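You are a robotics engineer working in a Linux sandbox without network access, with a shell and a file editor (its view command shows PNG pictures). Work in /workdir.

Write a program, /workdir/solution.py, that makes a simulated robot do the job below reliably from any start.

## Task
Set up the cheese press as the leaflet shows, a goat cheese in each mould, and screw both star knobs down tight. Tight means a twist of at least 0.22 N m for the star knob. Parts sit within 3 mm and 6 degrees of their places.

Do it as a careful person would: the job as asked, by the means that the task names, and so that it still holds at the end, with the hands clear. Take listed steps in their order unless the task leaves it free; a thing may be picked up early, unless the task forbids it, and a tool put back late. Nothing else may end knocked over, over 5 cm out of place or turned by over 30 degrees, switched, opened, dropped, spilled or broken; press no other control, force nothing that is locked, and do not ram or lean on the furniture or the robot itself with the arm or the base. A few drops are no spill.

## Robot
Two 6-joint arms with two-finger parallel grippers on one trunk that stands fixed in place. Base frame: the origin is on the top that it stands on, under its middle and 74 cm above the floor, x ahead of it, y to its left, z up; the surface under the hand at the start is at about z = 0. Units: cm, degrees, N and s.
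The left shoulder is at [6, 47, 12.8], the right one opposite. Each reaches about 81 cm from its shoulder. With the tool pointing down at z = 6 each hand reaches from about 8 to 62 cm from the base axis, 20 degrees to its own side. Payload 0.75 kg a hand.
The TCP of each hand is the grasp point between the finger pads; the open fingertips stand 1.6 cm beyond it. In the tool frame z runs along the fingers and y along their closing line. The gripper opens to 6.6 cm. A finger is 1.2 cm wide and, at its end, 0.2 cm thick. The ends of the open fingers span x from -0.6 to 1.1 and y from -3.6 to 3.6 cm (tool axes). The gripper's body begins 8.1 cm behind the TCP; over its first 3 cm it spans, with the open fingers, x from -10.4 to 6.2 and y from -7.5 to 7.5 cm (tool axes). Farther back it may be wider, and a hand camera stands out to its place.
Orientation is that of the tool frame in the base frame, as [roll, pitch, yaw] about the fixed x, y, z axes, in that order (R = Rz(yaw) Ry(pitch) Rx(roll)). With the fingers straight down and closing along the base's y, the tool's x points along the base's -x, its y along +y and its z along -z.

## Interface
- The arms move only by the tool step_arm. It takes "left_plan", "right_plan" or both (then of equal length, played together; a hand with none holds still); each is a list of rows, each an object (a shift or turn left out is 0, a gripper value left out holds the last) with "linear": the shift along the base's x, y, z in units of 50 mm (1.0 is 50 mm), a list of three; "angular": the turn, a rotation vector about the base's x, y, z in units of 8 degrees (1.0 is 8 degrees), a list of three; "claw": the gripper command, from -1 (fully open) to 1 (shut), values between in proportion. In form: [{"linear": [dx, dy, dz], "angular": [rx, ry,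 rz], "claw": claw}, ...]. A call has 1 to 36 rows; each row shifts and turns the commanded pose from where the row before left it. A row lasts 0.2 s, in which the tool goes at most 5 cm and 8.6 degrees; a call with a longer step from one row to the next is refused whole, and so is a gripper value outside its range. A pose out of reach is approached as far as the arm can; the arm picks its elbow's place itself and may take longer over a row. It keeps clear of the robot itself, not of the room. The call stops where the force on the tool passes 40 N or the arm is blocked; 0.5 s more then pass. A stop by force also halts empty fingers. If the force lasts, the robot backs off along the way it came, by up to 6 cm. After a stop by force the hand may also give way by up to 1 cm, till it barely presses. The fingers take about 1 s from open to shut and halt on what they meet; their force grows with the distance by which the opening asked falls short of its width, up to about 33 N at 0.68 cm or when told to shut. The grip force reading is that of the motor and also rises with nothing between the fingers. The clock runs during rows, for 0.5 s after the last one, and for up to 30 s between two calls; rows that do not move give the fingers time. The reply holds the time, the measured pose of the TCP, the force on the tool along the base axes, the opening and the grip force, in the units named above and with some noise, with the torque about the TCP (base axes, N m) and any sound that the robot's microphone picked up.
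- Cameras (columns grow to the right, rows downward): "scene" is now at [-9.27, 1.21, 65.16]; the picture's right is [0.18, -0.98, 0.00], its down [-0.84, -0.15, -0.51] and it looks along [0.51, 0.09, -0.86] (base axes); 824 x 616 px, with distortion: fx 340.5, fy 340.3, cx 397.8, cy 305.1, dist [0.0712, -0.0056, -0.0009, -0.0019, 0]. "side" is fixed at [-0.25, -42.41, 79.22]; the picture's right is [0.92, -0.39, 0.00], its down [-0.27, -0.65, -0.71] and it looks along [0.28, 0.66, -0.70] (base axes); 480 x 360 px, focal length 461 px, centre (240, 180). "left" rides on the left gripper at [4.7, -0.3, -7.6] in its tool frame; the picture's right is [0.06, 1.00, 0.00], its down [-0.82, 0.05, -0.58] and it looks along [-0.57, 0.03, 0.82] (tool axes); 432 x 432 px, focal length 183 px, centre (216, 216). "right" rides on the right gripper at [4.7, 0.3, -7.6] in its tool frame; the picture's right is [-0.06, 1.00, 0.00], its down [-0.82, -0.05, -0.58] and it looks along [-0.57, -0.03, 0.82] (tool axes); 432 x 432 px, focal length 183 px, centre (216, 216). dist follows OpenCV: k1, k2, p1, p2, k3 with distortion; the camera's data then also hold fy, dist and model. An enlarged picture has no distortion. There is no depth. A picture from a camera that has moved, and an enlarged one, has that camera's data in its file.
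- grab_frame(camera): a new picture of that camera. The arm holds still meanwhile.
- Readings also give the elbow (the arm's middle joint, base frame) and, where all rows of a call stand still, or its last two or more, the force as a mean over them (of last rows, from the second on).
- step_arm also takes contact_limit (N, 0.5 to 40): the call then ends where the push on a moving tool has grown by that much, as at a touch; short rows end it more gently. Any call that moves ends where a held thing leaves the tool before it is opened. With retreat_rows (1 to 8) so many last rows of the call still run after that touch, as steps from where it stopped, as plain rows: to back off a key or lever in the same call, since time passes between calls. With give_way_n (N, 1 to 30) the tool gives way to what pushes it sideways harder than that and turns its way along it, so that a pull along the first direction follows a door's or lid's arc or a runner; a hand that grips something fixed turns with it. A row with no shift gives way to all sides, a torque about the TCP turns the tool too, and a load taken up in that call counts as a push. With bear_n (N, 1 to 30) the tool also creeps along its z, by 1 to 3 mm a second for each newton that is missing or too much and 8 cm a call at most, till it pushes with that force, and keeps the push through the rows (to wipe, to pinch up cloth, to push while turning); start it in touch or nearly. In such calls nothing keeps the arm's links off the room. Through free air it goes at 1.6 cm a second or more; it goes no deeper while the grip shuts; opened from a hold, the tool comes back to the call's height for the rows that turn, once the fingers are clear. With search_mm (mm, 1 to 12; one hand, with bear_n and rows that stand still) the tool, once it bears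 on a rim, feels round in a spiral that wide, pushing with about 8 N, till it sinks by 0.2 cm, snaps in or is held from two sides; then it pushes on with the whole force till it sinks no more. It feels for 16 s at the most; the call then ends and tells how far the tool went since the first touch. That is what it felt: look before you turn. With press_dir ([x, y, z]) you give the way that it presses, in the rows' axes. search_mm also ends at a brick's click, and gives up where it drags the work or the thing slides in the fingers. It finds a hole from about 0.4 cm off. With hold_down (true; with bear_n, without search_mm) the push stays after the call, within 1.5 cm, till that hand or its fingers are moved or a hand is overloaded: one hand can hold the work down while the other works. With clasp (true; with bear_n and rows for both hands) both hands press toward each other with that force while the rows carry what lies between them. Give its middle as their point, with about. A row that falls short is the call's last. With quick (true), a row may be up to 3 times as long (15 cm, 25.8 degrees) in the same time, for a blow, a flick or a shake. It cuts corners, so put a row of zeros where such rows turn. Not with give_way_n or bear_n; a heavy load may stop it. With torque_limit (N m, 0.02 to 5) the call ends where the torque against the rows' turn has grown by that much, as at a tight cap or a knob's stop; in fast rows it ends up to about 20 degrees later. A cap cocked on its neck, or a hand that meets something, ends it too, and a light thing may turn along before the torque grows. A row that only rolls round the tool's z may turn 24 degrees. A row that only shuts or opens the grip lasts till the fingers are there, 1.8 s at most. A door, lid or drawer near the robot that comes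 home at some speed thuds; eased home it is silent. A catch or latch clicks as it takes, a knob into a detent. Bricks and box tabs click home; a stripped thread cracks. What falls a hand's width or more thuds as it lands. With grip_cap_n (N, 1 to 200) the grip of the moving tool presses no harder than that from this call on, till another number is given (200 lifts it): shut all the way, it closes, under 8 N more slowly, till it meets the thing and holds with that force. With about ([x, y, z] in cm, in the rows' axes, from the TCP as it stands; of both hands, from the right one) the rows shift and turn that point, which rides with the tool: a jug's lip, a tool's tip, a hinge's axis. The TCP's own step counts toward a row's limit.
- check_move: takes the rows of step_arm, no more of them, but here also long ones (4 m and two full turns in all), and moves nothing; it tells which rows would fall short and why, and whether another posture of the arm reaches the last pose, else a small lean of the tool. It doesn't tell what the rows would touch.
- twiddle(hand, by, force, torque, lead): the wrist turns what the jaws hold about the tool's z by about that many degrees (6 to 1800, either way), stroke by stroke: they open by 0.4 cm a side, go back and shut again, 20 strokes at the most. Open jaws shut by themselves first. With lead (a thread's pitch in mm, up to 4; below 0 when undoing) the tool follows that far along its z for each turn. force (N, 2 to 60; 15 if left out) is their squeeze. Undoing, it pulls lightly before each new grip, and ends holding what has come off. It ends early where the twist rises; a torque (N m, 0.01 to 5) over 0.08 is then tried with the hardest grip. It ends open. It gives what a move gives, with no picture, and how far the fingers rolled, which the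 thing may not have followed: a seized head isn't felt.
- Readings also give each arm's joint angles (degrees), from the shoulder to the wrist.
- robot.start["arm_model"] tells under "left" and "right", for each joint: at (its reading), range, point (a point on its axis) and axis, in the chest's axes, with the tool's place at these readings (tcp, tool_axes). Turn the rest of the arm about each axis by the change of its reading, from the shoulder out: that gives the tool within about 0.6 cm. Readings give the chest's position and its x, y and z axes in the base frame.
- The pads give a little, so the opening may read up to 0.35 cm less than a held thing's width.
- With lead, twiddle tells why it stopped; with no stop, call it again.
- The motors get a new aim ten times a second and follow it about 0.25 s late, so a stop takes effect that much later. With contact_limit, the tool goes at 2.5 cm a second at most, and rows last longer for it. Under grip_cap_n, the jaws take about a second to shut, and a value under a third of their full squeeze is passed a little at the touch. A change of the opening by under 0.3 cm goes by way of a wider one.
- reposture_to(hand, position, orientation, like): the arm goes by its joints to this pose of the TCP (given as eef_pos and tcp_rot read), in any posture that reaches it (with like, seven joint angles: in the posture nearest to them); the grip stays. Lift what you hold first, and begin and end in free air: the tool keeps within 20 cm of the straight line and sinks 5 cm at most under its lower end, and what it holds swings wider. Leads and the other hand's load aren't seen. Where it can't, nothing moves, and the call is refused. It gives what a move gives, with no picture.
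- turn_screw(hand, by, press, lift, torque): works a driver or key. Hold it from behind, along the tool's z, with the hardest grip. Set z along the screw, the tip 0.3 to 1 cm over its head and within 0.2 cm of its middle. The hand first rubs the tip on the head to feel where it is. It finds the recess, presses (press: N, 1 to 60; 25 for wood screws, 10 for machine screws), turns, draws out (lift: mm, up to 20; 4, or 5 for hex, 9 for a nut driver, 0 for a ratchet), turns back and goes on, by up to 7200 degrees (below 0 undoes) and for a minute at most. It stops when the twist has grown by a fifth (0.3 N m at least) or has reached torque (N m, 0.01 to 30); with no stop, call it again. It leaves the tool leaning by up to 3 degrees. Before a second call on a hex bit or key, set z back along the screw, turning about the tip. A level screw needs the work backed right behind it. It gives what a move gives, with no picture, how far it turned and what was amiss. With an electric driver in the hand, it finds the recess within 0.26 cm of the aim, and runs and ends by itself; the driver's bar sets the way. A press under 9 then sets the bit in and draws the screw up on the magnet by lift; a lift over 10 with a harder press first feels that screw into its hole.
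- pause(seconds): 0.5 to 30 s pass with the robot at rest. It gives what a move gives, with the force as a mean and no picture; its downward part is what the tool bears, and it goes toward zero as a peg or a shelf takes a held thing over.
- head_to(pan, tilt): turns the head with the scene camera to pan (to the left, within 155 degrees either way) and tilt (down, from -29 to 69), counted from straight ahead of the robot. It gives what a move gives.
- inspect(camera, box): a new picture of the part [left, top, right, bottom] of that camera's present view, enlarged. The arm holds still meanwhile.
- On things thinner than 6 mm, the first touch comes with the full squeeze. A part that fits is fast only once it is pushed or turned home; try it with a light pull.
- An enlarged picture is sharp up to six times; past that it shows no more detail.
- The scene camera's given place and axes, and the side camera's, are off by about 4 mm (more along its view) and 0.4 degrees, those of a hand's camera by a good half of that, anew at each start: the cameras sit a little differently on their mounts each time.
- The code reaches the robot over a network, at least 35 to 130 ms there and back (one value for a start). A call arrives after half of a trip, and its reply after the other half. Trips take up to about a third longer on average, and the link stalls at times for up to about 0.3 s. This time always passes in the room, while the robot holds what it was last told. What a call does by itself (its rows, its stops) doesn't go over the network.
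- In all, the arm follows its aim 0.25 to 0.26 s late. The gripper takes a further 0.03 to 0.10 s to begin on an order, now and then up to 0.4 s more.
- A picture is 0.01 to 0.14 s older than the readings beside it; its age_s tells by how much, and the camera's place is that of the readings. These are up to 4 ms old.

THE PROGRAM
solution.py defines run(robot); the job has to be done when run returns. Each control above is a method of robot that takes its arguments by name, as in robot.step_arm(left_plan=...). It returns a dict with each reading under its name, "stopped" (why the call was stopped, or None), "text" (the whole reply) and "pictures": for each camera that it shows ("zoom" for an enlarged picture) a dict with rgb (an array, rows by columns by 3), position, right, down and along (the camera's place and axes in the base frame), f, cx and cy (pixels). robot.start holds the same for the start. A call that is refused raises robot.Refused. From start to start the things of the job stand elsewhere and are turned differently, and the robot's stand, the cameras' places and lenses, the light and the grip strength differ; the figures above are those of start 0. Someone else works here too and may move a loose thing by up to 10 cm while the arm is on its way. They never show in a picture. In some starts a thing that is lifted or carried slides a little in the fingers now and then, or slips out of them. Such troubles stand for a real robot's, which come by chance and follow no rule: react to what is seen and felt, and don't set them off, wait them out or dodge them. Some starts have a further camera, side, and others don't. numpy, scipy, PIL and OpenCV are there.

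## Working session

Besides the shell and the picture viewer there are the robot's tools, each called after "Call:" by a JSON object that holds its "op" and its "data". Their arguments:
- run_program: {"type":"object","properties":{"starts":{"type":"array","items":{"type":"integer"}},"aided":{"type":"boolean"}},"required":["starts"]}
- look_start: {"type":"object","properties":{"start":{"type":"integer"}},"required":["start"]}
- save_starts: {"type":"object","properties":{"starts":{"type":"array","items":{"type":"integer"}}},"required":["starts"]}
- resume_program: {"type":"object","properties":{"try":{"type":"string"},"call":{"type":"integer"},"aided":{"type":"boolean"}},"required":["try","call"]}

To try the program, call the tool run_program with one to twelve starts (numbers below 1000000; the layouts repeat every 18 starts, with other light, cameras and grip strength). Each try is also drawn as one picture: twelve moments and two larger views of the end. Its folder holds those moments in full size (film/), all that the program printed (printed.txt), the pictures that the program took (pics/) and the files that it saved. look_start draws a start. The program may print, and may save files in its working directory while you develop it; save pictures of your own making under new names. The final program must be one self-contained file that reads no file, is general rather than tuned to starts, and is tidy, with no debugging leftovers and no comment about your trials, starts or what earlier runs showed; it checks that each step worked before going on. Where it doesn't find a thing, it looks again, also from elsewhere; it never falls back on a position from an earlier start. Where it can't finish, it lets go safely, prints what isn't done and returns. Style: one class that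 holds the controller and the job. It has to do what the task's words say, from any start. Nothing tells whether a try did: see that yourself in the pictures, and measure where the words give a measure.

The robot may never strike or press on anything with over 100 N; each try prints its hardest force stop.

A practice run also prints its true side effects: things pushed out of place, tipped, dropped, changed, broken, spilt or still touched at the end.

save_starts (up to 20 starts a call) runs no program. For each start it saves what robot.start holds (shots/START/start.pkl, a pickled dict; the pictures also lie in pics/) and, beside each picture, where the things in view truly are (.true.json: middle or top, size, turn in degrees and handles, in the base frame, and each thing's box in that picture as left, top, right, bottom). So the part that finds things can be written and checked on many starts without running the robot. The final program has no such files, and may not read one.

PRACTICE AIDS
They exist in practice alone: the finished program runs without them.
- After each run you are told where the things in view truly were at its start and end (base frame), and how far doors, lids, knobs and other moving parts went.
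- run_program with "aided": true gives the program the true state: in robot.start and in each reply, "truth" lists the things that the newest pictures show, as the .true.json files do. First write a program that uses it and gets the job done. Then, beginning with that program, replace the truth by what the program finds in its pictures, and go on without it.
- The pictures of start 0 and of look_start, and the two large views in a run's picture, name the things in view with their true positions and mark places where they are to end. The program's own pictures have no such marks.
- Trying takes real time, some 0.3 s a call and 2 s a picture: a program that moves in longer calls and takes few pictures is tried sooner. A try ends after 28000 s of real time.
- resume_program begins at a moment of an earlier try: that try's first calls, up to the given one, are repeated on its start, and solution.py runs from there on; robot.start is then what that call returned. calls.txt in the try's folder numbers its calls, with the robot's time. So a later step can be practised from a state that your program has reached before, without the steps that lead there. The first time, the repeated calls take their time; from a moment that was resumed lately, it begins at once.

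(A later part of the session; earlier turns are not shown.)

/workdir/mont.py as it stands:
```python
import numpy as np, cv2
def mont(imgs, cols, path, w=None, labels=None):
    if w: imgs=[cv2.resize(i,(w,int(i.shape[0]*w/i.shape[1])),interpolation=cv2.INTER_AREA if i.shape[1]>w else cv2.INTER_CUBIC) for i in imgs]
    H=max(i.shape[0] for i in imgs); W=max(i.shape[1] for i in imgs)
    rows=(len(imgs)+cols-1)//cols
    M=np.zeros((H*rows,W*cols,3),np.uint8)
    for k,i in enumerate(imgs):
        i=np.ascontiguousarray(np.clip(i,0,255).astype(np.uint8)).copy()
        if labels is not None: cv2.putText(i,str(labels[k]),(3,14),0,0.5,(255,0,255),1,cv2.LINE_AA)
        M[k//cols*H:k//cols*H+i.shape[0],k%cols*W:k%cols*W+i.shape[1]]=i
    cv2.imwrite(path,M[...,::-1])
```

View /workdir/runs/026_start95/film.png

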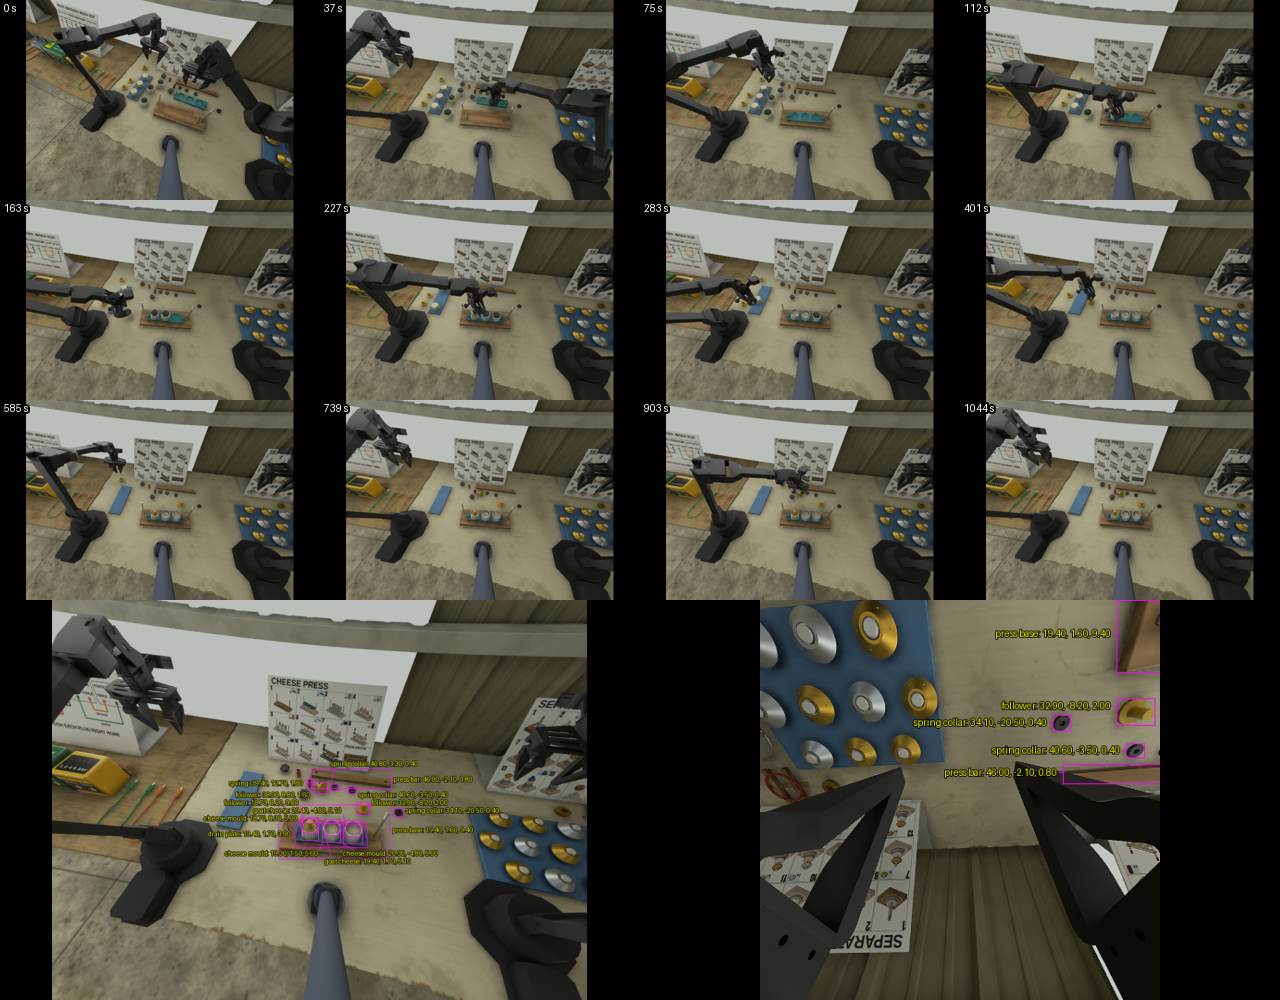

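```bash
cd /workdir && sed -n 95,262p src/b_arm.py
```

```text
    heading = np.degrees(np.arctan2(way[1], way[0]))
    return np.array([heading * arm.axes[0, 2], 10, 80, 0, 90, wrap(yaw_of(goal) - heading - 180) * -arm.axes[0, 2]])


def posture_at(arm, goal):
    """The joint readings for a pose with the fingers pointing more or less down; None where it is out of reach."""
    return joints_for(arm, goal, posture_for(arm, goal))


def straight_yaw(arm, place):
    """The yaw of a part at this place that the hand faces with its wrist not rolled."""
    way = place - arm.shoulder
    yaw = np.degrees(np.arctan2(way[1], way[0]))
    q = posture_at(arm, facing_down(place + (0, 0, 4), yaw))
    return yaw if q is None else yaw + q[5] * arm.axes[0, 2]


def strain(arm, tool, rise):
    """How awkward a pose is: for the stretch that it takes above it, the wrist's roll and the arm's own turret."""
    wrist = put(tool, arm.wrist) - arm.shoulder
    stretch, roll = norm(wrist + (0, 0, rise)), abs(posture_for(arm, tool)[5])
    tip = norm((tool[:3, 3] - arm.shoulder)[:2])
    room = min(tip - 12.4, 0.63 * tip + 0.37 * norm(wrist[:2]) - 13.7) - 0.07 * min(roll, 60)
    return (max(stretch - 52, 0) / 4) ** 2 + 99 * (stretch > 60) + (roll / 110) ** 4 + 3 * max(1.5 - room, 0) ** 2


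def play_of(arm, q):
    """By how much each joint trails its command through friction, and how far the arm's weight takes it beyond."""
    lever = norm((chain(arm, q)[0][:3, 3] - arm.shoulder)[:2])
    return np.array([0.12, 0.017 * lever, 0.4, 0.09, 0.15, 0.07]), loads(arm, q) * (0, 0.5, 0.43, 1.25, 1.15, 0)


def forearm(arm, q):
    """Points along the underside of the forearm."""
    points = chain(arm, q)[2]
    return (np.linspace(points[4], points[2], 12)[:8, None] + [(-2, 0, -3), (2, 0, -3), (0, -2, -3), (0, 2, -3)]).reshape(-1, 3)


# ---------------------------------------------------------------- the hand and the room that it needs

TIP, PAD_X, LENS = 1.55, 0.3, (4.7, 0, -7.6)
# Cross-sections of a finger in the tool frame: z, least and greatest x, thickness.
FINGER = np.array([(-7.4, -2.3, 2.9, 2.6), (-5.5, -2.3, 2.9, 2.6), (-3.4, -1.2, 2.7, 1.9), (-1.0, -0.7, 1.7, 1.1),
                   (TIP, -0.25, 0.9, 0.22)])


def slab(x0, x1, y, front, back):
    """Points on the front and back of a box in the tool frame."""
    return [(u, v, z) for z, pitch in ((front, 1), (back, 2.5)) for u in np.linspace(x0, x1, int((x1 - x0) / pitch) + 2)
            for v in np.linspace(-y, y, int(2 * y / pitch) + 2)]


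BODY = np.array(slab(-3.3, 3.3, 3.9, -7.4, -11) + slab(-2.45, 2.45, 7.4, -7.4, -11) + slab(3.4, 6.3, 0.99, -6.6, -9)
                + slab(-11.2, -3.3, 2.45, -9.3, -15) + slab(-2.9, 2.9, 2.9, -15, -20))


def finger_points(opening, side, z):
    x0, x1, thick = (np.interp(z, FINGER[:, 0], column) for column in FINGER[:, 1:].T)
    return np.vstack([np.c_[x, side * (opening / 2 + y), z] for x in (x0, (x0 + x1) / 2, x1) for y in (0 * thick, thick)])


def hand_points(opening):
    z = np.linspace(FINGER[0, 0], TIP, 12)
    return np.vstack([BODY, finger_points(opening, -1, z), finger_points(opening, 1, z)])


def mask_hand(view, opening):
    """Marks what the fingers and their rail cover in a view whose world is the tool's frame."""
    rail = np.array([(-6, y, z) for z in (-5.6, -7.3) for y in (-15, 15)])
    cover(view, [rail] + [finger_points(opening, side, FINGER[1:, 0]) for side in (-1, 1)])


def mask_arm(view, arm):
    """Marks what an arm covers."""
    joints, cube = chain(arm, arm.q)[2][[1, 2, 4]], np.array(list(itertools.product((-3, 3), repeat=3)))
    links = [np.vstack([a + cube, b + cube]) for a, b in zip(joints, joints[1:])]
    cover(view, links + [put(true_pose(arm), hand_points(arm.opening))])


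def clearances(points, parts):
    """For each solid of the parts and each set of points, how far they are apart. Height above counts threefold."""
    rows = [np.full(len(points), np.inf)]
    for part in parts:
        gaps, tops = beside(part, points)
        room = np.hypot(np.maximum(gaps, 0), 3 * np.maximum(points[..., 2] - tops[:, None, None], 0)).min(2)
        rows.append(room.min(0) if part.kind == 'leaflet' else room)
    return np.vstack(rows)


def lifts(points, parts, margin):
    """By how much each set of points has to rise to pass over the table and the parts."""
    need = 1.0 - points[..., 2]
    for part in parts:
        gaps, tops = beside(part, points)
        need = np.maximum(need, np.where(gaps < margin, tops[:, None, None] + 1.4 - points[..., 2], 0).max(0))
    return np.maximum(need.max(1), 0)


def arch(heights):
    """The lowest curve without dips that lies over these heights."""
    n = len(heights)
    curve = np.array(heights, float)
    for i in range(n):
        for j in range(i + 2, n):
            curve[i:j + 1] = np.maximum(curve[i:j + 1], np.linspace(heights[i], heights[j], j - i + 1))
    return curve


# For each kind: its width between the pads, and the heights above its foot of the fingertips and of the pinch.
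GRIPS = {'plate': (6.2, 0.5, 0.8), 'mould': (5.2, 3.2, 4.1), 'cheese': (4.3, 2.3, 3.0), 'follower': (1.7, 1.9, 2.8),
         'bar': (3.4, 0.25, 0.9), 'collar': (2.8, 0.12, 0.45), 'spring': (1.8, 1.6, 2.4), 'knob': (3.8, 1.0, 1.8)}
SQUEEZE = dict(plate=25, mould=14, cheese=5, follower=20, bar=33, collar=20, spring=14, knob=33)
# The height of a long part's upper face at its middle.
FACES = dict(plate=0.42, bar=1.6)
# The tilt from which a part safely falls upright.
RIGHTS_FROM = dict(plate=0, mould=22, cheese=25, follower=35, bar=0, collar=40, spring=12, knob=8)


def fingertips(tool, kind):
    """The corners of the fingertips of a hand that is shut on a part."""
    return put(tool, [(x, y * GRIPS[kind][0] / 2, TIP) for x in FINGER[-1, 1:3] for y in (-1, 1)])


def gape_for(kind):
    return min(GRIPS[kind][0] + (0.9 if kind == 'bar' else 1.4), OPEN)


def grip_of(kind, lean, side=0):
    """The tool's pose in the frame of a part that it holds, leaning about the closing line and sideways."""
    _, tips, pinch = GRIPS[kind]
    pad = 0 if kind == 'knob' else PAD_X + 0.4 * (lean > 0)
    T = pose((0, 0, pinch), (side, 0, 0)) @ pose(turn=(0, 180 + lean, 0)) @ pose((-pad, 0, pinch - tips - TIP))
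    return shifted(T, (0, 0, tips - fingertips(T, kind)[:, 2].min()))


def waist_grip(kind, lean):
    """A slanting grip across the middle of a round part, with which the hand can tilt it."""
    waist = GRIPS[kind][2] if kind in ('follower', 'knob') else height(kind) / 2
    depth = min(GRIPS[kind][0] / 4, 0.9 if abs(lean) < 90 else height(kind) - waist)
    T = pose((0, 0, waist), (0, 180 + lean, 0)) @ pose((-PAD_X, 0, depth - TIP))
    return shifted(T, (0, 0, min(height(kind) - 0.1 - fingertips(T, kind)[:, 2].max(), 0) * (abs(lean) > 90)))


def grips_for(kind, on_table, tilt):
    """The grips that suit a part which is tilted that far, each with a cost."""
    leans = {'knob': (0, -10, -20) if on_table else (0,), 'bar': (0, -8, -16, -24, -32)}.get(kind, (0, -10, -20, -30, 15, 22))
    sides = (0, -5, 5, -9, 9) if kind == 'bar' else (0,)
    grips = [((lean / 15) ** 2 + (side / 10) ** 2, grip_of(kind, lean, side)) for lean in leans for side in sides]
    if tilt > 15 and on_table and kind not in LONG:
        leans = (132, 138, 144) if tilt > 140 and kind not in REVERSIBLE else (42, 50, 58, 66, 78)
        grips += [(2, waist_grip(kind, way * lean)) for way in (-1, 1) for lean in leans]
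    return grips


def tipped(kind, grip):
    """The pose in which a part is set on the table: on its edge, where the hand would else lean too far.

    A part that was taken upside down is first laid on its side.
    """
    lean = np.degrees(np.arctan2(-grip[0, 2], -grip[2, 2]))
    most = RIGHTS_FROM[kind] if abs(lean) < 110 else 98
    part = new_part(kind, pose(turn=(0, -np.clip(lean - np.clip(lean, -32, 32), -most, most), 0)))
    return shifted(part.T, (0, 0, -lowest(part)))


def askew(grip):
    """Whether a held part lies off the axis that the wrist rolls about."""
    return norm(grip[:2, 3]) > 0.3 or tilt_of(grip) < 174
```

```bash
cd /workdir && f(){ awk -v a=$2 -v b=$3 '$1>=a && $1<=b' runs/026_start$1/log.txt | grep -v " steer \| lower " | cut -c1-${4:-170}; }; f 95 355 600 | grep -v " look \|in hand\| press "; echo; f 118 770 825; echo; f 120 1010 1207 | grep -v " press "
```

```text
 355  365 MISHAP the follower has slipped out of the fingers
 366  375    stray follower 0.77 [27.68 27.22  2.16] [-0.04 -0.07  1.  ]
 366  375 survey {} bas(20.0,1.4):0.79 bar(46.3,-2.4):0.96 boa(28.8,35.7):0.74 fol(47.2,42.5):0.93 fol(30.1,45.3):0.96 spr(39.9,12.4):0.88 spr(44.0,17.9):0.84 kno(45.5,24
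 367  388 ======== checkpoint follower
 370  394    stray follower 0.86 [27.96 27.88  2.37] [0.62 0.67 0.4 ]
 375  405 ======== checkpoint follower
 375  405 plan follower stray left cost 10.1 [26.57 26.45] yaw 41 [ 0.85  0.   -0.53] [32.5  1. ]
 391  427 MISHAP the left arm was stopped: stopped in row 2 (left hand): the held thing left the tool; the commanded pose is now the measured one
 397  436    gone follower [26.53 26.53  2.28] 0.11
 402  436    stray follower 0.8 [27.4  27.96  1.71] [0.2  0.01 0.98]
 402  436 survey {} bas(19.9,1.4):0.79 bar(46.3,-2.4):0.95 boa(28.8,35.7):0.73 fol(47.2,42.5):0.95 fol(30.1,45.3):0.97 spr(39.9,12.4):0.87 spr(44.0,17.9):0.84 kno(45.5,24
 403  449 ======== checkpoint follower
 406  455    stray follower 0.89 [27.48 27.97  1.29] [ 0.82  0.43 -0.38]
 411  468 ======== checkpoint follower
 411  468 plan follower stray left cost 12.9 [25.87 27.11] yaw -152 [ 0.98  0.   -0.21] [34. -8.]
 433  516   gripped follower 1.65 19.1
 451  531   sunk follower (0, 0, 0) z 0.0 left -0.04
 455  534   examine follower False free 0.75 dz 0.07 tilt 0.8 seated 0.75 [ 0.06 -0.  ]
 456  536 ======== checkpoint follower
 456  536 plan follower loose left cost 0.0 [30.11 45.26] yaw 0 [ 0.  0. -1.] 
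 471  553   gripped follower 1.68 18.0
 492  571   sunk follower (0, 0, 0) z 0.6 left 0.11
 496  574   sunk follower (0, 0, 0) z 0.2 left -0.18
 500  576   examine follower True free 0.69 dz -0.07 tilt 0.7 seated 0.60 [-0.04 -0.06]
 501  579 ======== checkpoint follower
 501  579 plan follower loose left cost 0.1 [47.2  42.46] yaw 0 [ 0.  0. -1.] 
 517  596   gripped follower 1.68 19.4
 521  604 DROP follower [21.92  2.47 11.76]
 523  608 MISHAP the follower has slipped out of the fingers
 529  620    gone collar [41.28  8.23  0.  ] 0.2
 534  620    stray follower 0.85 [38.41  8.52  2.77] [-0.29  0.69  0.66]
 534  620    stray collar 0.32 [12.68 14.82  1.19] [0.96 0.19 0.21]
 534  620 survey {'collar': 1} bas(19.9,1.4):0.80 bar(46.3,-2.4):0.94 boa(28.8,35.7):0.69 spr(39.9,12.4):0.85 spr(44.0,17.9):0.82 kno(45.5,24.0):0.91 kno(34.8,13.6):0.76 
 535  639 ======== checkpoint follower
 538  646    stray follower 0.88 [39.38  8.87  2.  ] [0.38 0.92 0.14]
 543  657 ======== checkpoint follower
 543  657 MISHAP no follower can be brought to its place
 553  686    stray collar 0.3 [12.67 14.82  1.13] [-0.39  0.19  0.9 ]
 553  686 survey {'collar': 1} bas(19.9,1.4):0.78 bar(46.3,-2.4):0.92 boa(28.8,35.7):0.69 spr(39.9,12.4):0.87 spr(44.0,17.9):0.82 kno(45.5,24.0):0.89 kno(34.8,13.6):0.78 
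 554  695 ======== checkpoint follower
 557  701    stray follower 0.86 [39.22  8.9   2.31] [0.31 0.9  0.32]
 561  711 MISHAP the follower is not where it was expected
 571  722    stray follower 0.76 [38.35  8.51  2.79] [-0.29  0.69  0.66]
 571  722    stray collar 0.36 [12.55 14.82  1.41] [0.97 0.15 0.2 ]
 571  722 survey {'collar': 1} bas(19.9,1.4):0.77 bar(46.3,-2.4):0.93 boa(28.8,35.7):0.60 spr(39.8,12.4):0.87 spr(44.0,17.9):0.82 kno(45.5,24.0):0.89 kno(34.8,13.6):0.78 
 572  739 ======== checkpoint follower
 575  746    stray follower 0.78 [39.36  8.53  1.42] [ 0.5   0.77 -0.39]
 580  759 ======== checkpoint follower
 580  759 MISHAP no follower can be brought to its place
 590  789    stray collar 0.34 [12.55 14.78  1.37] [0.97 0.14 0.19]
 590  789 survey {'collar': 1} bas(19.9,1.4):0.80 bar(46.3,-2.4):0.93 boa(28.8,35.7):0.71 spr(39.8,12.4):0.86 spr(44.0,17.9):0.82 kno(45.5,24.0):0.89 kno(34.8,13.6):0.79 
 591  798 ======== checkpoint follower
 594  805    stray follower 0.76 [39.31  8.56  1.41] [ 0.49  0.78 -0.38]
 599  817 ======== checkpoint follower
 599  817 MISHAP no follower can be brought to its place

 772  732     in hand [ 0.01 -0.02  0.13 -0.01 -2.38 -0.  ] 0.83 94
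 773  735 DROP collar [19.56 -9.3  20.67]
 775  739 MISHAP the collar has slipped out of the fingers
 781  749    press [-0.01  0.01  0.    0.    0.   -0.  ] [-0.01 -0.    0.    0.01 -0.    0.  ] 0.94 0.82
 786  749    stray collar 0.43 [18.43 -9.33  3.97] [ 0.76 -0.64 -0.04]
 786  749 survey {'collar': 1} bas(19.1,4.3):0.82 boa(28.4,36.2):0.75 kno(34.4,15.6):0.88 kno(44.6,27.7):0.87 col(48.5,0.3):0.74
 787  757 ======== checkpoint collar
 790  764    look right [-0.1   0.07 -0.16  0.19 -0.22 -0.02] [0.81] col:0.90 bar:0.73 col:1.00 spr:0.83 mou:0.88 mou:0.82 mou:0.74 boa:0.97 pla:0.44 bas:0.87
 790  764    stray collar 0.65 [19.73 -9.83  3.3 ] [ 0.45 -0.67  0.6 ]
 794  774    look right [ 0.1   0.01  0.15 -0.12  0.45  0.31] [0.64] [ 0.25 -0.22  0.25 -8.62  1.87 -0.59] *col:0.50 bar:0.79 col:0.90 spr:0.54 fol:0.58 mou:0.57 mou:0.76
 795  775 ======== checkpoint collar
 797  775    press [ 0.01 -0.01  0.    0.    0.   -0.02] [-0. -0.  0.  0. -0. -0.] 0.92 0.87
 797  775 plan collar stray right cost 7.9 [19.81 -9.8 ] yaw 169 [-0.26  0.   -0.97] 
 800  782    look right [-0.    0.07  0.05 -0.02 -0.21  0.11] [0.7] [-0.04  0.1  -0.1   0.08  1.64  1.35] *col:0.55 bar:0.82 col:0.63 spr:0.49 mou:0.82 mou:0.70 mou:0.79 
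 803  783    look right [ 0.01 -0.01 -0.02 -0.   -0.14  0.1 ] [0.72] [ -0.27   0.33  -0.76 -11.91 -12.55  -6.55] *col:0.50 bar:0.52 col:0.71 spr:0.67 mou:0.88 mou:1.00 bo
 803  783 MISHAP the collar is not where it was
 808  796    press [-0.01  0.01  0.    0.    0.    0.01] [-0.01 -0.01  0.    0.01 -0.    0.  ] 0.94 0.83
 808  796 survey {} bas(19.1,4.3):0.83 boa(28.4,36.2):0.75 kno(34.4,15.6):0.88 kno(44.6,27.7):0.88 col(48.5,0.3):0.78 col?(19.5,-9.4):0.50
 809  797 ======== checkpoint collar
 813  808    look right [ 0.02 -0.04  0.03 -0.03  0.1  -0.07] [0.68] bar:0.86 col:0.63 spr:0.62 mou:0.76 pla:0.59 bas:0.88
 813  808    stray collar 0.69 [19.66 -9.67  2.66] [-0.02  0.15  0.99]
 817  815    look right [-0.07  0.01 -0.09  0.1   0.24 -0.28] [0.8] [-0.01  0.05  0.35  6.92  4.57 -0.53] *col:0.86 bar:0.83 col:0.91 spr:0.78 mou:1.00 pla:0.80 bas:0.82
 818  817 ======== checkpoint collar
 820  817    press [-0.   -0.01  0.    0.    0.   -0.02] [-0. -0. -0.  0.  0.  0.] 0.91 0.87
 820  817 MISHAP no collar can be brought to its place

1010 1035     in hand [ 0.09 -0.    0.02 -0.19 -0.54  0.25] 1.0 76
1011 1038 DROP knob [27.31 -3.97 13.27]
1013 1041 MISHAP the knob has slipped out of the fingers
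1024 1051    stray knob 0.61 [32.94 -4.75  2.06] [ 0.95  0.32 -0.09]
1024 1051 survey {} bas(21.5,3.4):0.87 boa(32.8,35.9):0.75 kno(45.5,24.4):0.90 kno?(31.9,-5.1):0.69
1025 1062 ======== checkpoint knob
1028 1068    look right [-0.03 -0.15  0.09 -0.03  0.08  0.09] [0.76] kno:0.75 mou:1.00 boa:1.00 pla:0.72 bas:0.85
1028 1068    stray knob 0.51 [33.66 -5.52  1.73] [ 0.92  0.37 -0.13]
1031 1076    look right [-0.09 -0.   -0.05  0.07 -0.13  0.  ] [0.8] col:1.00 col:0.93 col:0.61 mou:0.64 mou:0.78 mou:0.90 boa:0.96 bar:0.69 pla:0.61 bas:0.87
1031 1076    stray knob 0.58 [33.64 -6.16  1.28] [0.22 0.78 0.59]
1035 1085    look right [-0.01  0.01  0.12  0.06 -0.01 -0.17] [0.79] [ 0.01 -0.06  0.13 -8.16  5.24 -4.27] *kno:0.39 pla:0.97 bas:0.75
1035 1085 MISHAP the knob is not where it was expected
1045 1094    stray knob 0.41 [14.55  0.23  2.04] [ 0.94 -0.07  0.32]
1045 1094 survey {'knob': 1} bas(21.5,3.4):0.87 boa(32.8,35.9):0.80 kno(45.5,24.4):0.91
1046 1106 ======== checkpoint knob
1049 1112    look right [-0.04  0.05  0.06 -0.18  0.07 -0.  ] [0.79] col:1.00 col:0.64 mou:0.97 boa:1.00 bar:0.27 pla:0.74 bas:0.94
1049 1112    stray knob 0.58 [33.67 -5.46  1.42] [ 0.94  0.33 -0.1 ]
1053 1121    look right [ 0.13 -0.08  0.03 -0.16 -0.08  0.19] [0.85] [ 0.32  0.05  0.31 -3.09  2.33 -4.38] *kno:0.47 kno:0.77 boa:1.00 pla:0.63 bas:0.94
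1054 1123 ======== checkpoint knob
1056 1123 MISHAP no knob can be brought to its place
1061 1138    gone knob [32.96 -5.78  1.84] 0.09
1066 1138    stray knob 0.43 [14.5   0.34  2.18] [ 0.95 -0.07  0.32]
1066 1138 survey {'knob': 1} bas(21.5,3.4):0.89 boa(32.8,35.9):0.82 kno(45.5,24.4):0.91
1067 1148 ======== checkpoint knob
1070 1154    look right [-0.06  0.03 -0.07  0.08 -0.   -0.01] [0.74] col:1.00 col:1.00 col:0.61 mou:0.82 mou:0.88 mou:0.89 boa:0.98 bar:0.67 pla:0.39 bas:0.85
1071 1156 ======== checkpoint knob
1073 1156 plan knob loose right cost 0.1 [34.53 -5.02] yaw 46 [ 0.  0. -1.] 
1076 1161    look right [-0.02  0.05 -0.06 -0.   -0.02  0.13] [0.62] [-0.02 -0.04  0.    0.    0.   -0.72] *kno:0.54 kno:0.79 boa:0.00 pla:0.81 bas:0.86
1079 1163    look right [ 0.06  0.01  0.06 -0.16  0.02 -0.02] [0.46] [ 0.18 -0.12  0.    0.    0.   -1.18] *kno:0.41 kno:0.57 boa:0.19 bas:0.83
1079 1163 MISHAP the knob is not where it was
1084 1172 survey {} bas(21.5,3.4):0.87 boa(32.8,35.9):0.81 kno(45.5,24.4):0.90 kno?(34.5,-5.1):0.41
1085 1174 ======== checkpoint knob
1088 1180    look right [-0.02  0.    0.   -0.    0.02 -0.01] [0.92] bas:0.92
1088 1180    stray knob 0.47 [34.91 -4.74  0.16] [ 0.02 -0.01  1.  ]
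1091 1189    look right [-0.08 -0.01  0.08  0.25  0.03  0.18] [0.75] col:1.00 col:0.79 mou:0.83 mou:1.00 mou:0.97 bar:0.43 pla:0.65 bas:0.90
1092 1191 ======== checkpoint knob
1094 1191 plan knob loose right cost 0.1 [34.6  -4.91] yaw 47 [ 0.  0. -1.] 
1097 1196    look right [ 0.02  0.07 -0.07 -0.13 -0.    0.06] [0.58] [-0.02 -0.16  0.    0.    0.    0.96] *kno:0.57 kno:0.72 boa:0.00 pla:0.81 bas:0.92
1100 1197    look right [ 0.05  0.02  0.03 -0.05 -0.03  0.06] [0.52] [ 0.13 -0.09  0.    0.    0.   -3.28] *kno:0.39 kno:0.59 boa:0.45 bas:0.83
1100 1197 MISHAP the knob is not where it was
1105 1207    gone knob [34.58 -5.06  0.  ] 0.19
1110 1207    stray knob 0.45 [14.55  0.2   2.03] [ 0.94 -0.07  0.32]
1110 1207 survey {'knob': 1} bas(21.5,3.4):0.88 boa(32.8,35.9):0.82 kno(45.5,24.4):0.90
1111 1218 ======== checkpoint knob
1114 1224    look right [-0.01  0.04  0.03 -0.41 -0.15 -0.08] [0.74] col:1.00 col:0.64 mou:1.00 bar:0.37 pla:0.57 bas:0.91
1114 1224    stray knob 0.22 [33.88 -5.58  2.01] [-0.69 -0.72  0.05]
1118 1241    look left [-0.03  0.04  0.1   0.09 -0.02  0.07] [0.73] col:1.00 col:0.60 kno:0.91 mou:0.83 boa:0.98 bar:0.48 pla:0.53 bas:0.87
1118 1241    stray knob 0.34 [27.96 30.45  1.96] [0.02 0.96 0.28]
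1124 1251    stray knob 0.5 [18.7  35.5   2.23] [ 0.91 -0.    0.41]
1127 1273    look right [-0.05 -0.01 -0.05  0.25  0.25 -0.07] [0.83] mou:0.97 pla:1.00 bas:1.00
1127 1273    stray knob 0.29 [33.82 -5.69  1.72] [ 0.68  0.74 -0.03]
1131 1289    look left [-0.05 -0.03  0.    0.05 -0.08 -0.2 ] [0.72] kno:0.86 fol:0.47 mou:0.89 pla:0.69 bas:1.00
1131 1289    stray knob 0.69 [34.71 -2.65  2.01] [-0.37 -0.93  0.02]
1136 1305    look right [ 0.03  0.01 -0.08 -0.01 -0.06  0.12] [0.78] [ -1.03  -0.87  -0.24 -18.47   0.93  17.39] *kno:0.30 bas:0.79
1136 1305 MISHAP the knob is not where it was expected
1146 1315    stray knob 0.4 [14.51 -0.65  2.01] [ 0.94 -0.07  0.32]
1146 1315 survey {'knob': 1} bas(21.5,3.4):0.91 boa(32.8,35.9):0.77 kno(45.5,24.4):0.88
1147 1328 ======== checkpoint knob
1150 1334    look right [-0.04  0.03  0.17  0.33  0.06  0.02] [0.76] col:1.00 col:0.62 mou:1.00 mou:1.00 mou:1.00 bar:0.35 pla:0.79 bas:0.97
1150 1334    stray knob 0.34 [33.52 -5.22  1.87] [ 0.88  0.48 -0.04]
1154 1350    look left [ 0.02  0.05  0.06 -0.11 -0.04  0.01] [0.7] col:0.90 col:0.55 col:0.76 kno:0.81 mou:0.48 mou:0.70 mou:0.67 bar:0.62 pla:0.57 bas:0.88
1154 1350    stray knob 0
1160 1358    stray knob 0.49 [18.75 35.38  2.15] [ 0.92 -0.01  0.39]
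1163 1384    look right [ 0.06 -0.05  0.04 -0.21 -0.03  0.14] [0.8] kno:0.82 mou:0.84 boa:1.00 bar:0.51 pla:0.57 bas:0.93
1163 1384    stray knob 0.21 [35.13 -5.03  0.82] [-0.38  0.21  0.9 ]
1167 1399    look left [ 0.   -0.   -0.05 -0.09  0.04  0.05] [0.7] col:0.53 mou:0.76 bar:0.58 pla:0.79 bas:0.76
1167 1399    stray knob 0.41 [34.83 -2.59  1.72] [-0.   -1.   -0.01]
1170 1408    look left [-0.04  0.06  0.02 -0.1  -0.22 -0.08] [0.68] col:1.00 spr:0.47 boa:0.92 bar:0.30 bas:0.95
1170 1408    stray knob 0.16 [20.91 33.68  2.03] [-1.    0.03 -0.08]
1173 1416    look left [-0.01 -0.02  0.09  0.34  0.13  0.02] [0.85] col:1.00 fol:0.37 mou:0.87 mou:0.92 mou:0.83 bar:0.78 pla:0.88 bas:0.97
1173 1416    stray knob 0.37 [15.78 17.02  2.09] [ 0.96 -0.06  0.26]
1177 1435    look right [-0.11 -0.05 -0.04  0.09  0.1  -0.04] [0.7] spr:0.44 col:0.96 fol:0.23 mou:0.58 mou:0.79 mou:0.81 bar:0.71 pla:0.84 bas:0.87
1177 1435    stray knob 0.5 [ 21.06 -13.75   1.73] [0.17 0.98 0.14]
1181 1450    look left [-0.11 -0.02  0.07 -0.13  0.07  0.  ] [0.81] kno:0.75 boa:0.94
1181 1450    stray knob 0.2 [33.51 30.45  1.75] [0.02 0.98 0.22]
1184 1458    look left [ 0.05 -0.01 -0.07  0.04  0.02  0.03] [0.91] boa:0.93
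1184 1458    stray knob 0.11 [22.47 39.78  2.  ] [-0.02  0.99 -0.15]
1188 1469    look right [-0.02 -0.08 -0.03 -0.1  -0.    0.03] [0.84] bas:0.92
1188 1469    stray knob 0.7 [52.38 -9.39  2.15] [-0.38 -0.92 -0.09]
1192 1475    NOLOOK right [-0.01 -0.   -0.   -0.01  0.02  0.01] [0.0] [ 0.37  0.22 -0.05 11.88 -2.71 -1.5 ] *kno:0.19
1192 1475 MISHAP the knob is not where it was expected
1202 1485    stray knob 0.43 [14.56  0.26  2.03] [ 0.94 -0.07  0.32]
1202 1485 survey {'knob': 1} bas(21.5,3.4):0.89 boa(32.8,35.9):0.80 kno(45.6,24.4):0.89
1203 1496 ======== checkpoint knob
1206 1503    look right [ 0.06  0.01  0.09  0.04 -0.14  0.17] [0.75] col:1.00 col:0.66 mou:0.97 mou:1.00 mou:0.97 bar:0.34 pla:0.97 bas:0.84
1207 1505 ======== checkpoint knob
```

```bash
cd /workdir && cat ovs.py crop.py; python3 ovs.py 026 3 95:381 95:542 95:579 118:803 120:1035 120:1056 120:1079 120:1100 120:1136
```

```text
import sys,cv2
from mont import mont
ims=[];lab=[]
for a in sys.argv[3:]:
    s,n,*k=a.split(':'); im=cv2.imread(f'runs/{sys.argv[1]}_start{s}/ov/{int(n):04d}_{k[0] if k else 0}.jpg')[...,::-1]
    w=432 if im.shape[0]==432 else 824
    for j in range(0,im.shape[1],w):
        if len(k)<2 or int(k[1])==j//w: ims.append(im[:,j:j+w]); lab.append(a)
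c=int(sys.argv[2]); mont(ims,c,'pics/a.png',labels=lab,w=1728//c)
"""crop.py RUN start:call:kind:x,y,z[:r] ... -> crops around a place from every view drawn at that call"""
from t42 import *
ims=[];lab=[]
for a in sys.argv[2:]:
    s,n,kind,xyz,*r=a.split(':'); run=f'{sys.argv[1]}_start{s}'; P=np.array(eval(xyz),float); n=int(n)
    k=len(glob.glob(f'runs/{run}/ov/{n:04d}_*.pkl'))-1
    if k<0: print('none',a); continue
    vs,ps=views_at(run,n,k)
    ms=[p for p in ps if p.kind==kind and norm(middle_of(p)-P)<3]
    vs=[v for v in vs if in_view(v,project(v,P)[None],0)[0]] or vs
    v=max(vs,key=lambda v:v.f); u,w=project(v,P).astype(int)+400; R=int(float(r[0] if r else 4)*v.f/norm(v.T[:3,3]-P))
    for im in ([overlay(v,ms,ps)] if ms else [])+[overlay(v,[],[])]:
        im=np.pad(im,((400,400),(400,400),(0,0))); ims.append(im[max(w-R,0):w+R,max(u-R,0):u+R]); lab.append('%s:%d'%(s,n))
mont(ims,6,'pics/a.png',labels=lab,w=288)
```

```bash
cd /workdir && python3 crop.py 026 120:1024:knob:34,-5,1 120:1028:knob:34,-5,1 120:1035:knob:34,-5,1 120:1053:knob:34,-5,1 120:1076:knob:34,-5,1 120:1079:knob:34,-5,1 120:1131:knob:34,-4,1 95:374:follower:27.7,27.5,2 95:378:follower:27.7,27.5,2 95:381:follower:27.7,27.5,2 95:534:follower:39,8.8,2:6 95:542:follower:39,8.8,2:6 95:579:follower:39,8.8,2:6 118:786:collar:19.7,-9.7,3:6 118:817:collar:19.7,-9.7,3:6
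```

```text
(no output)
```

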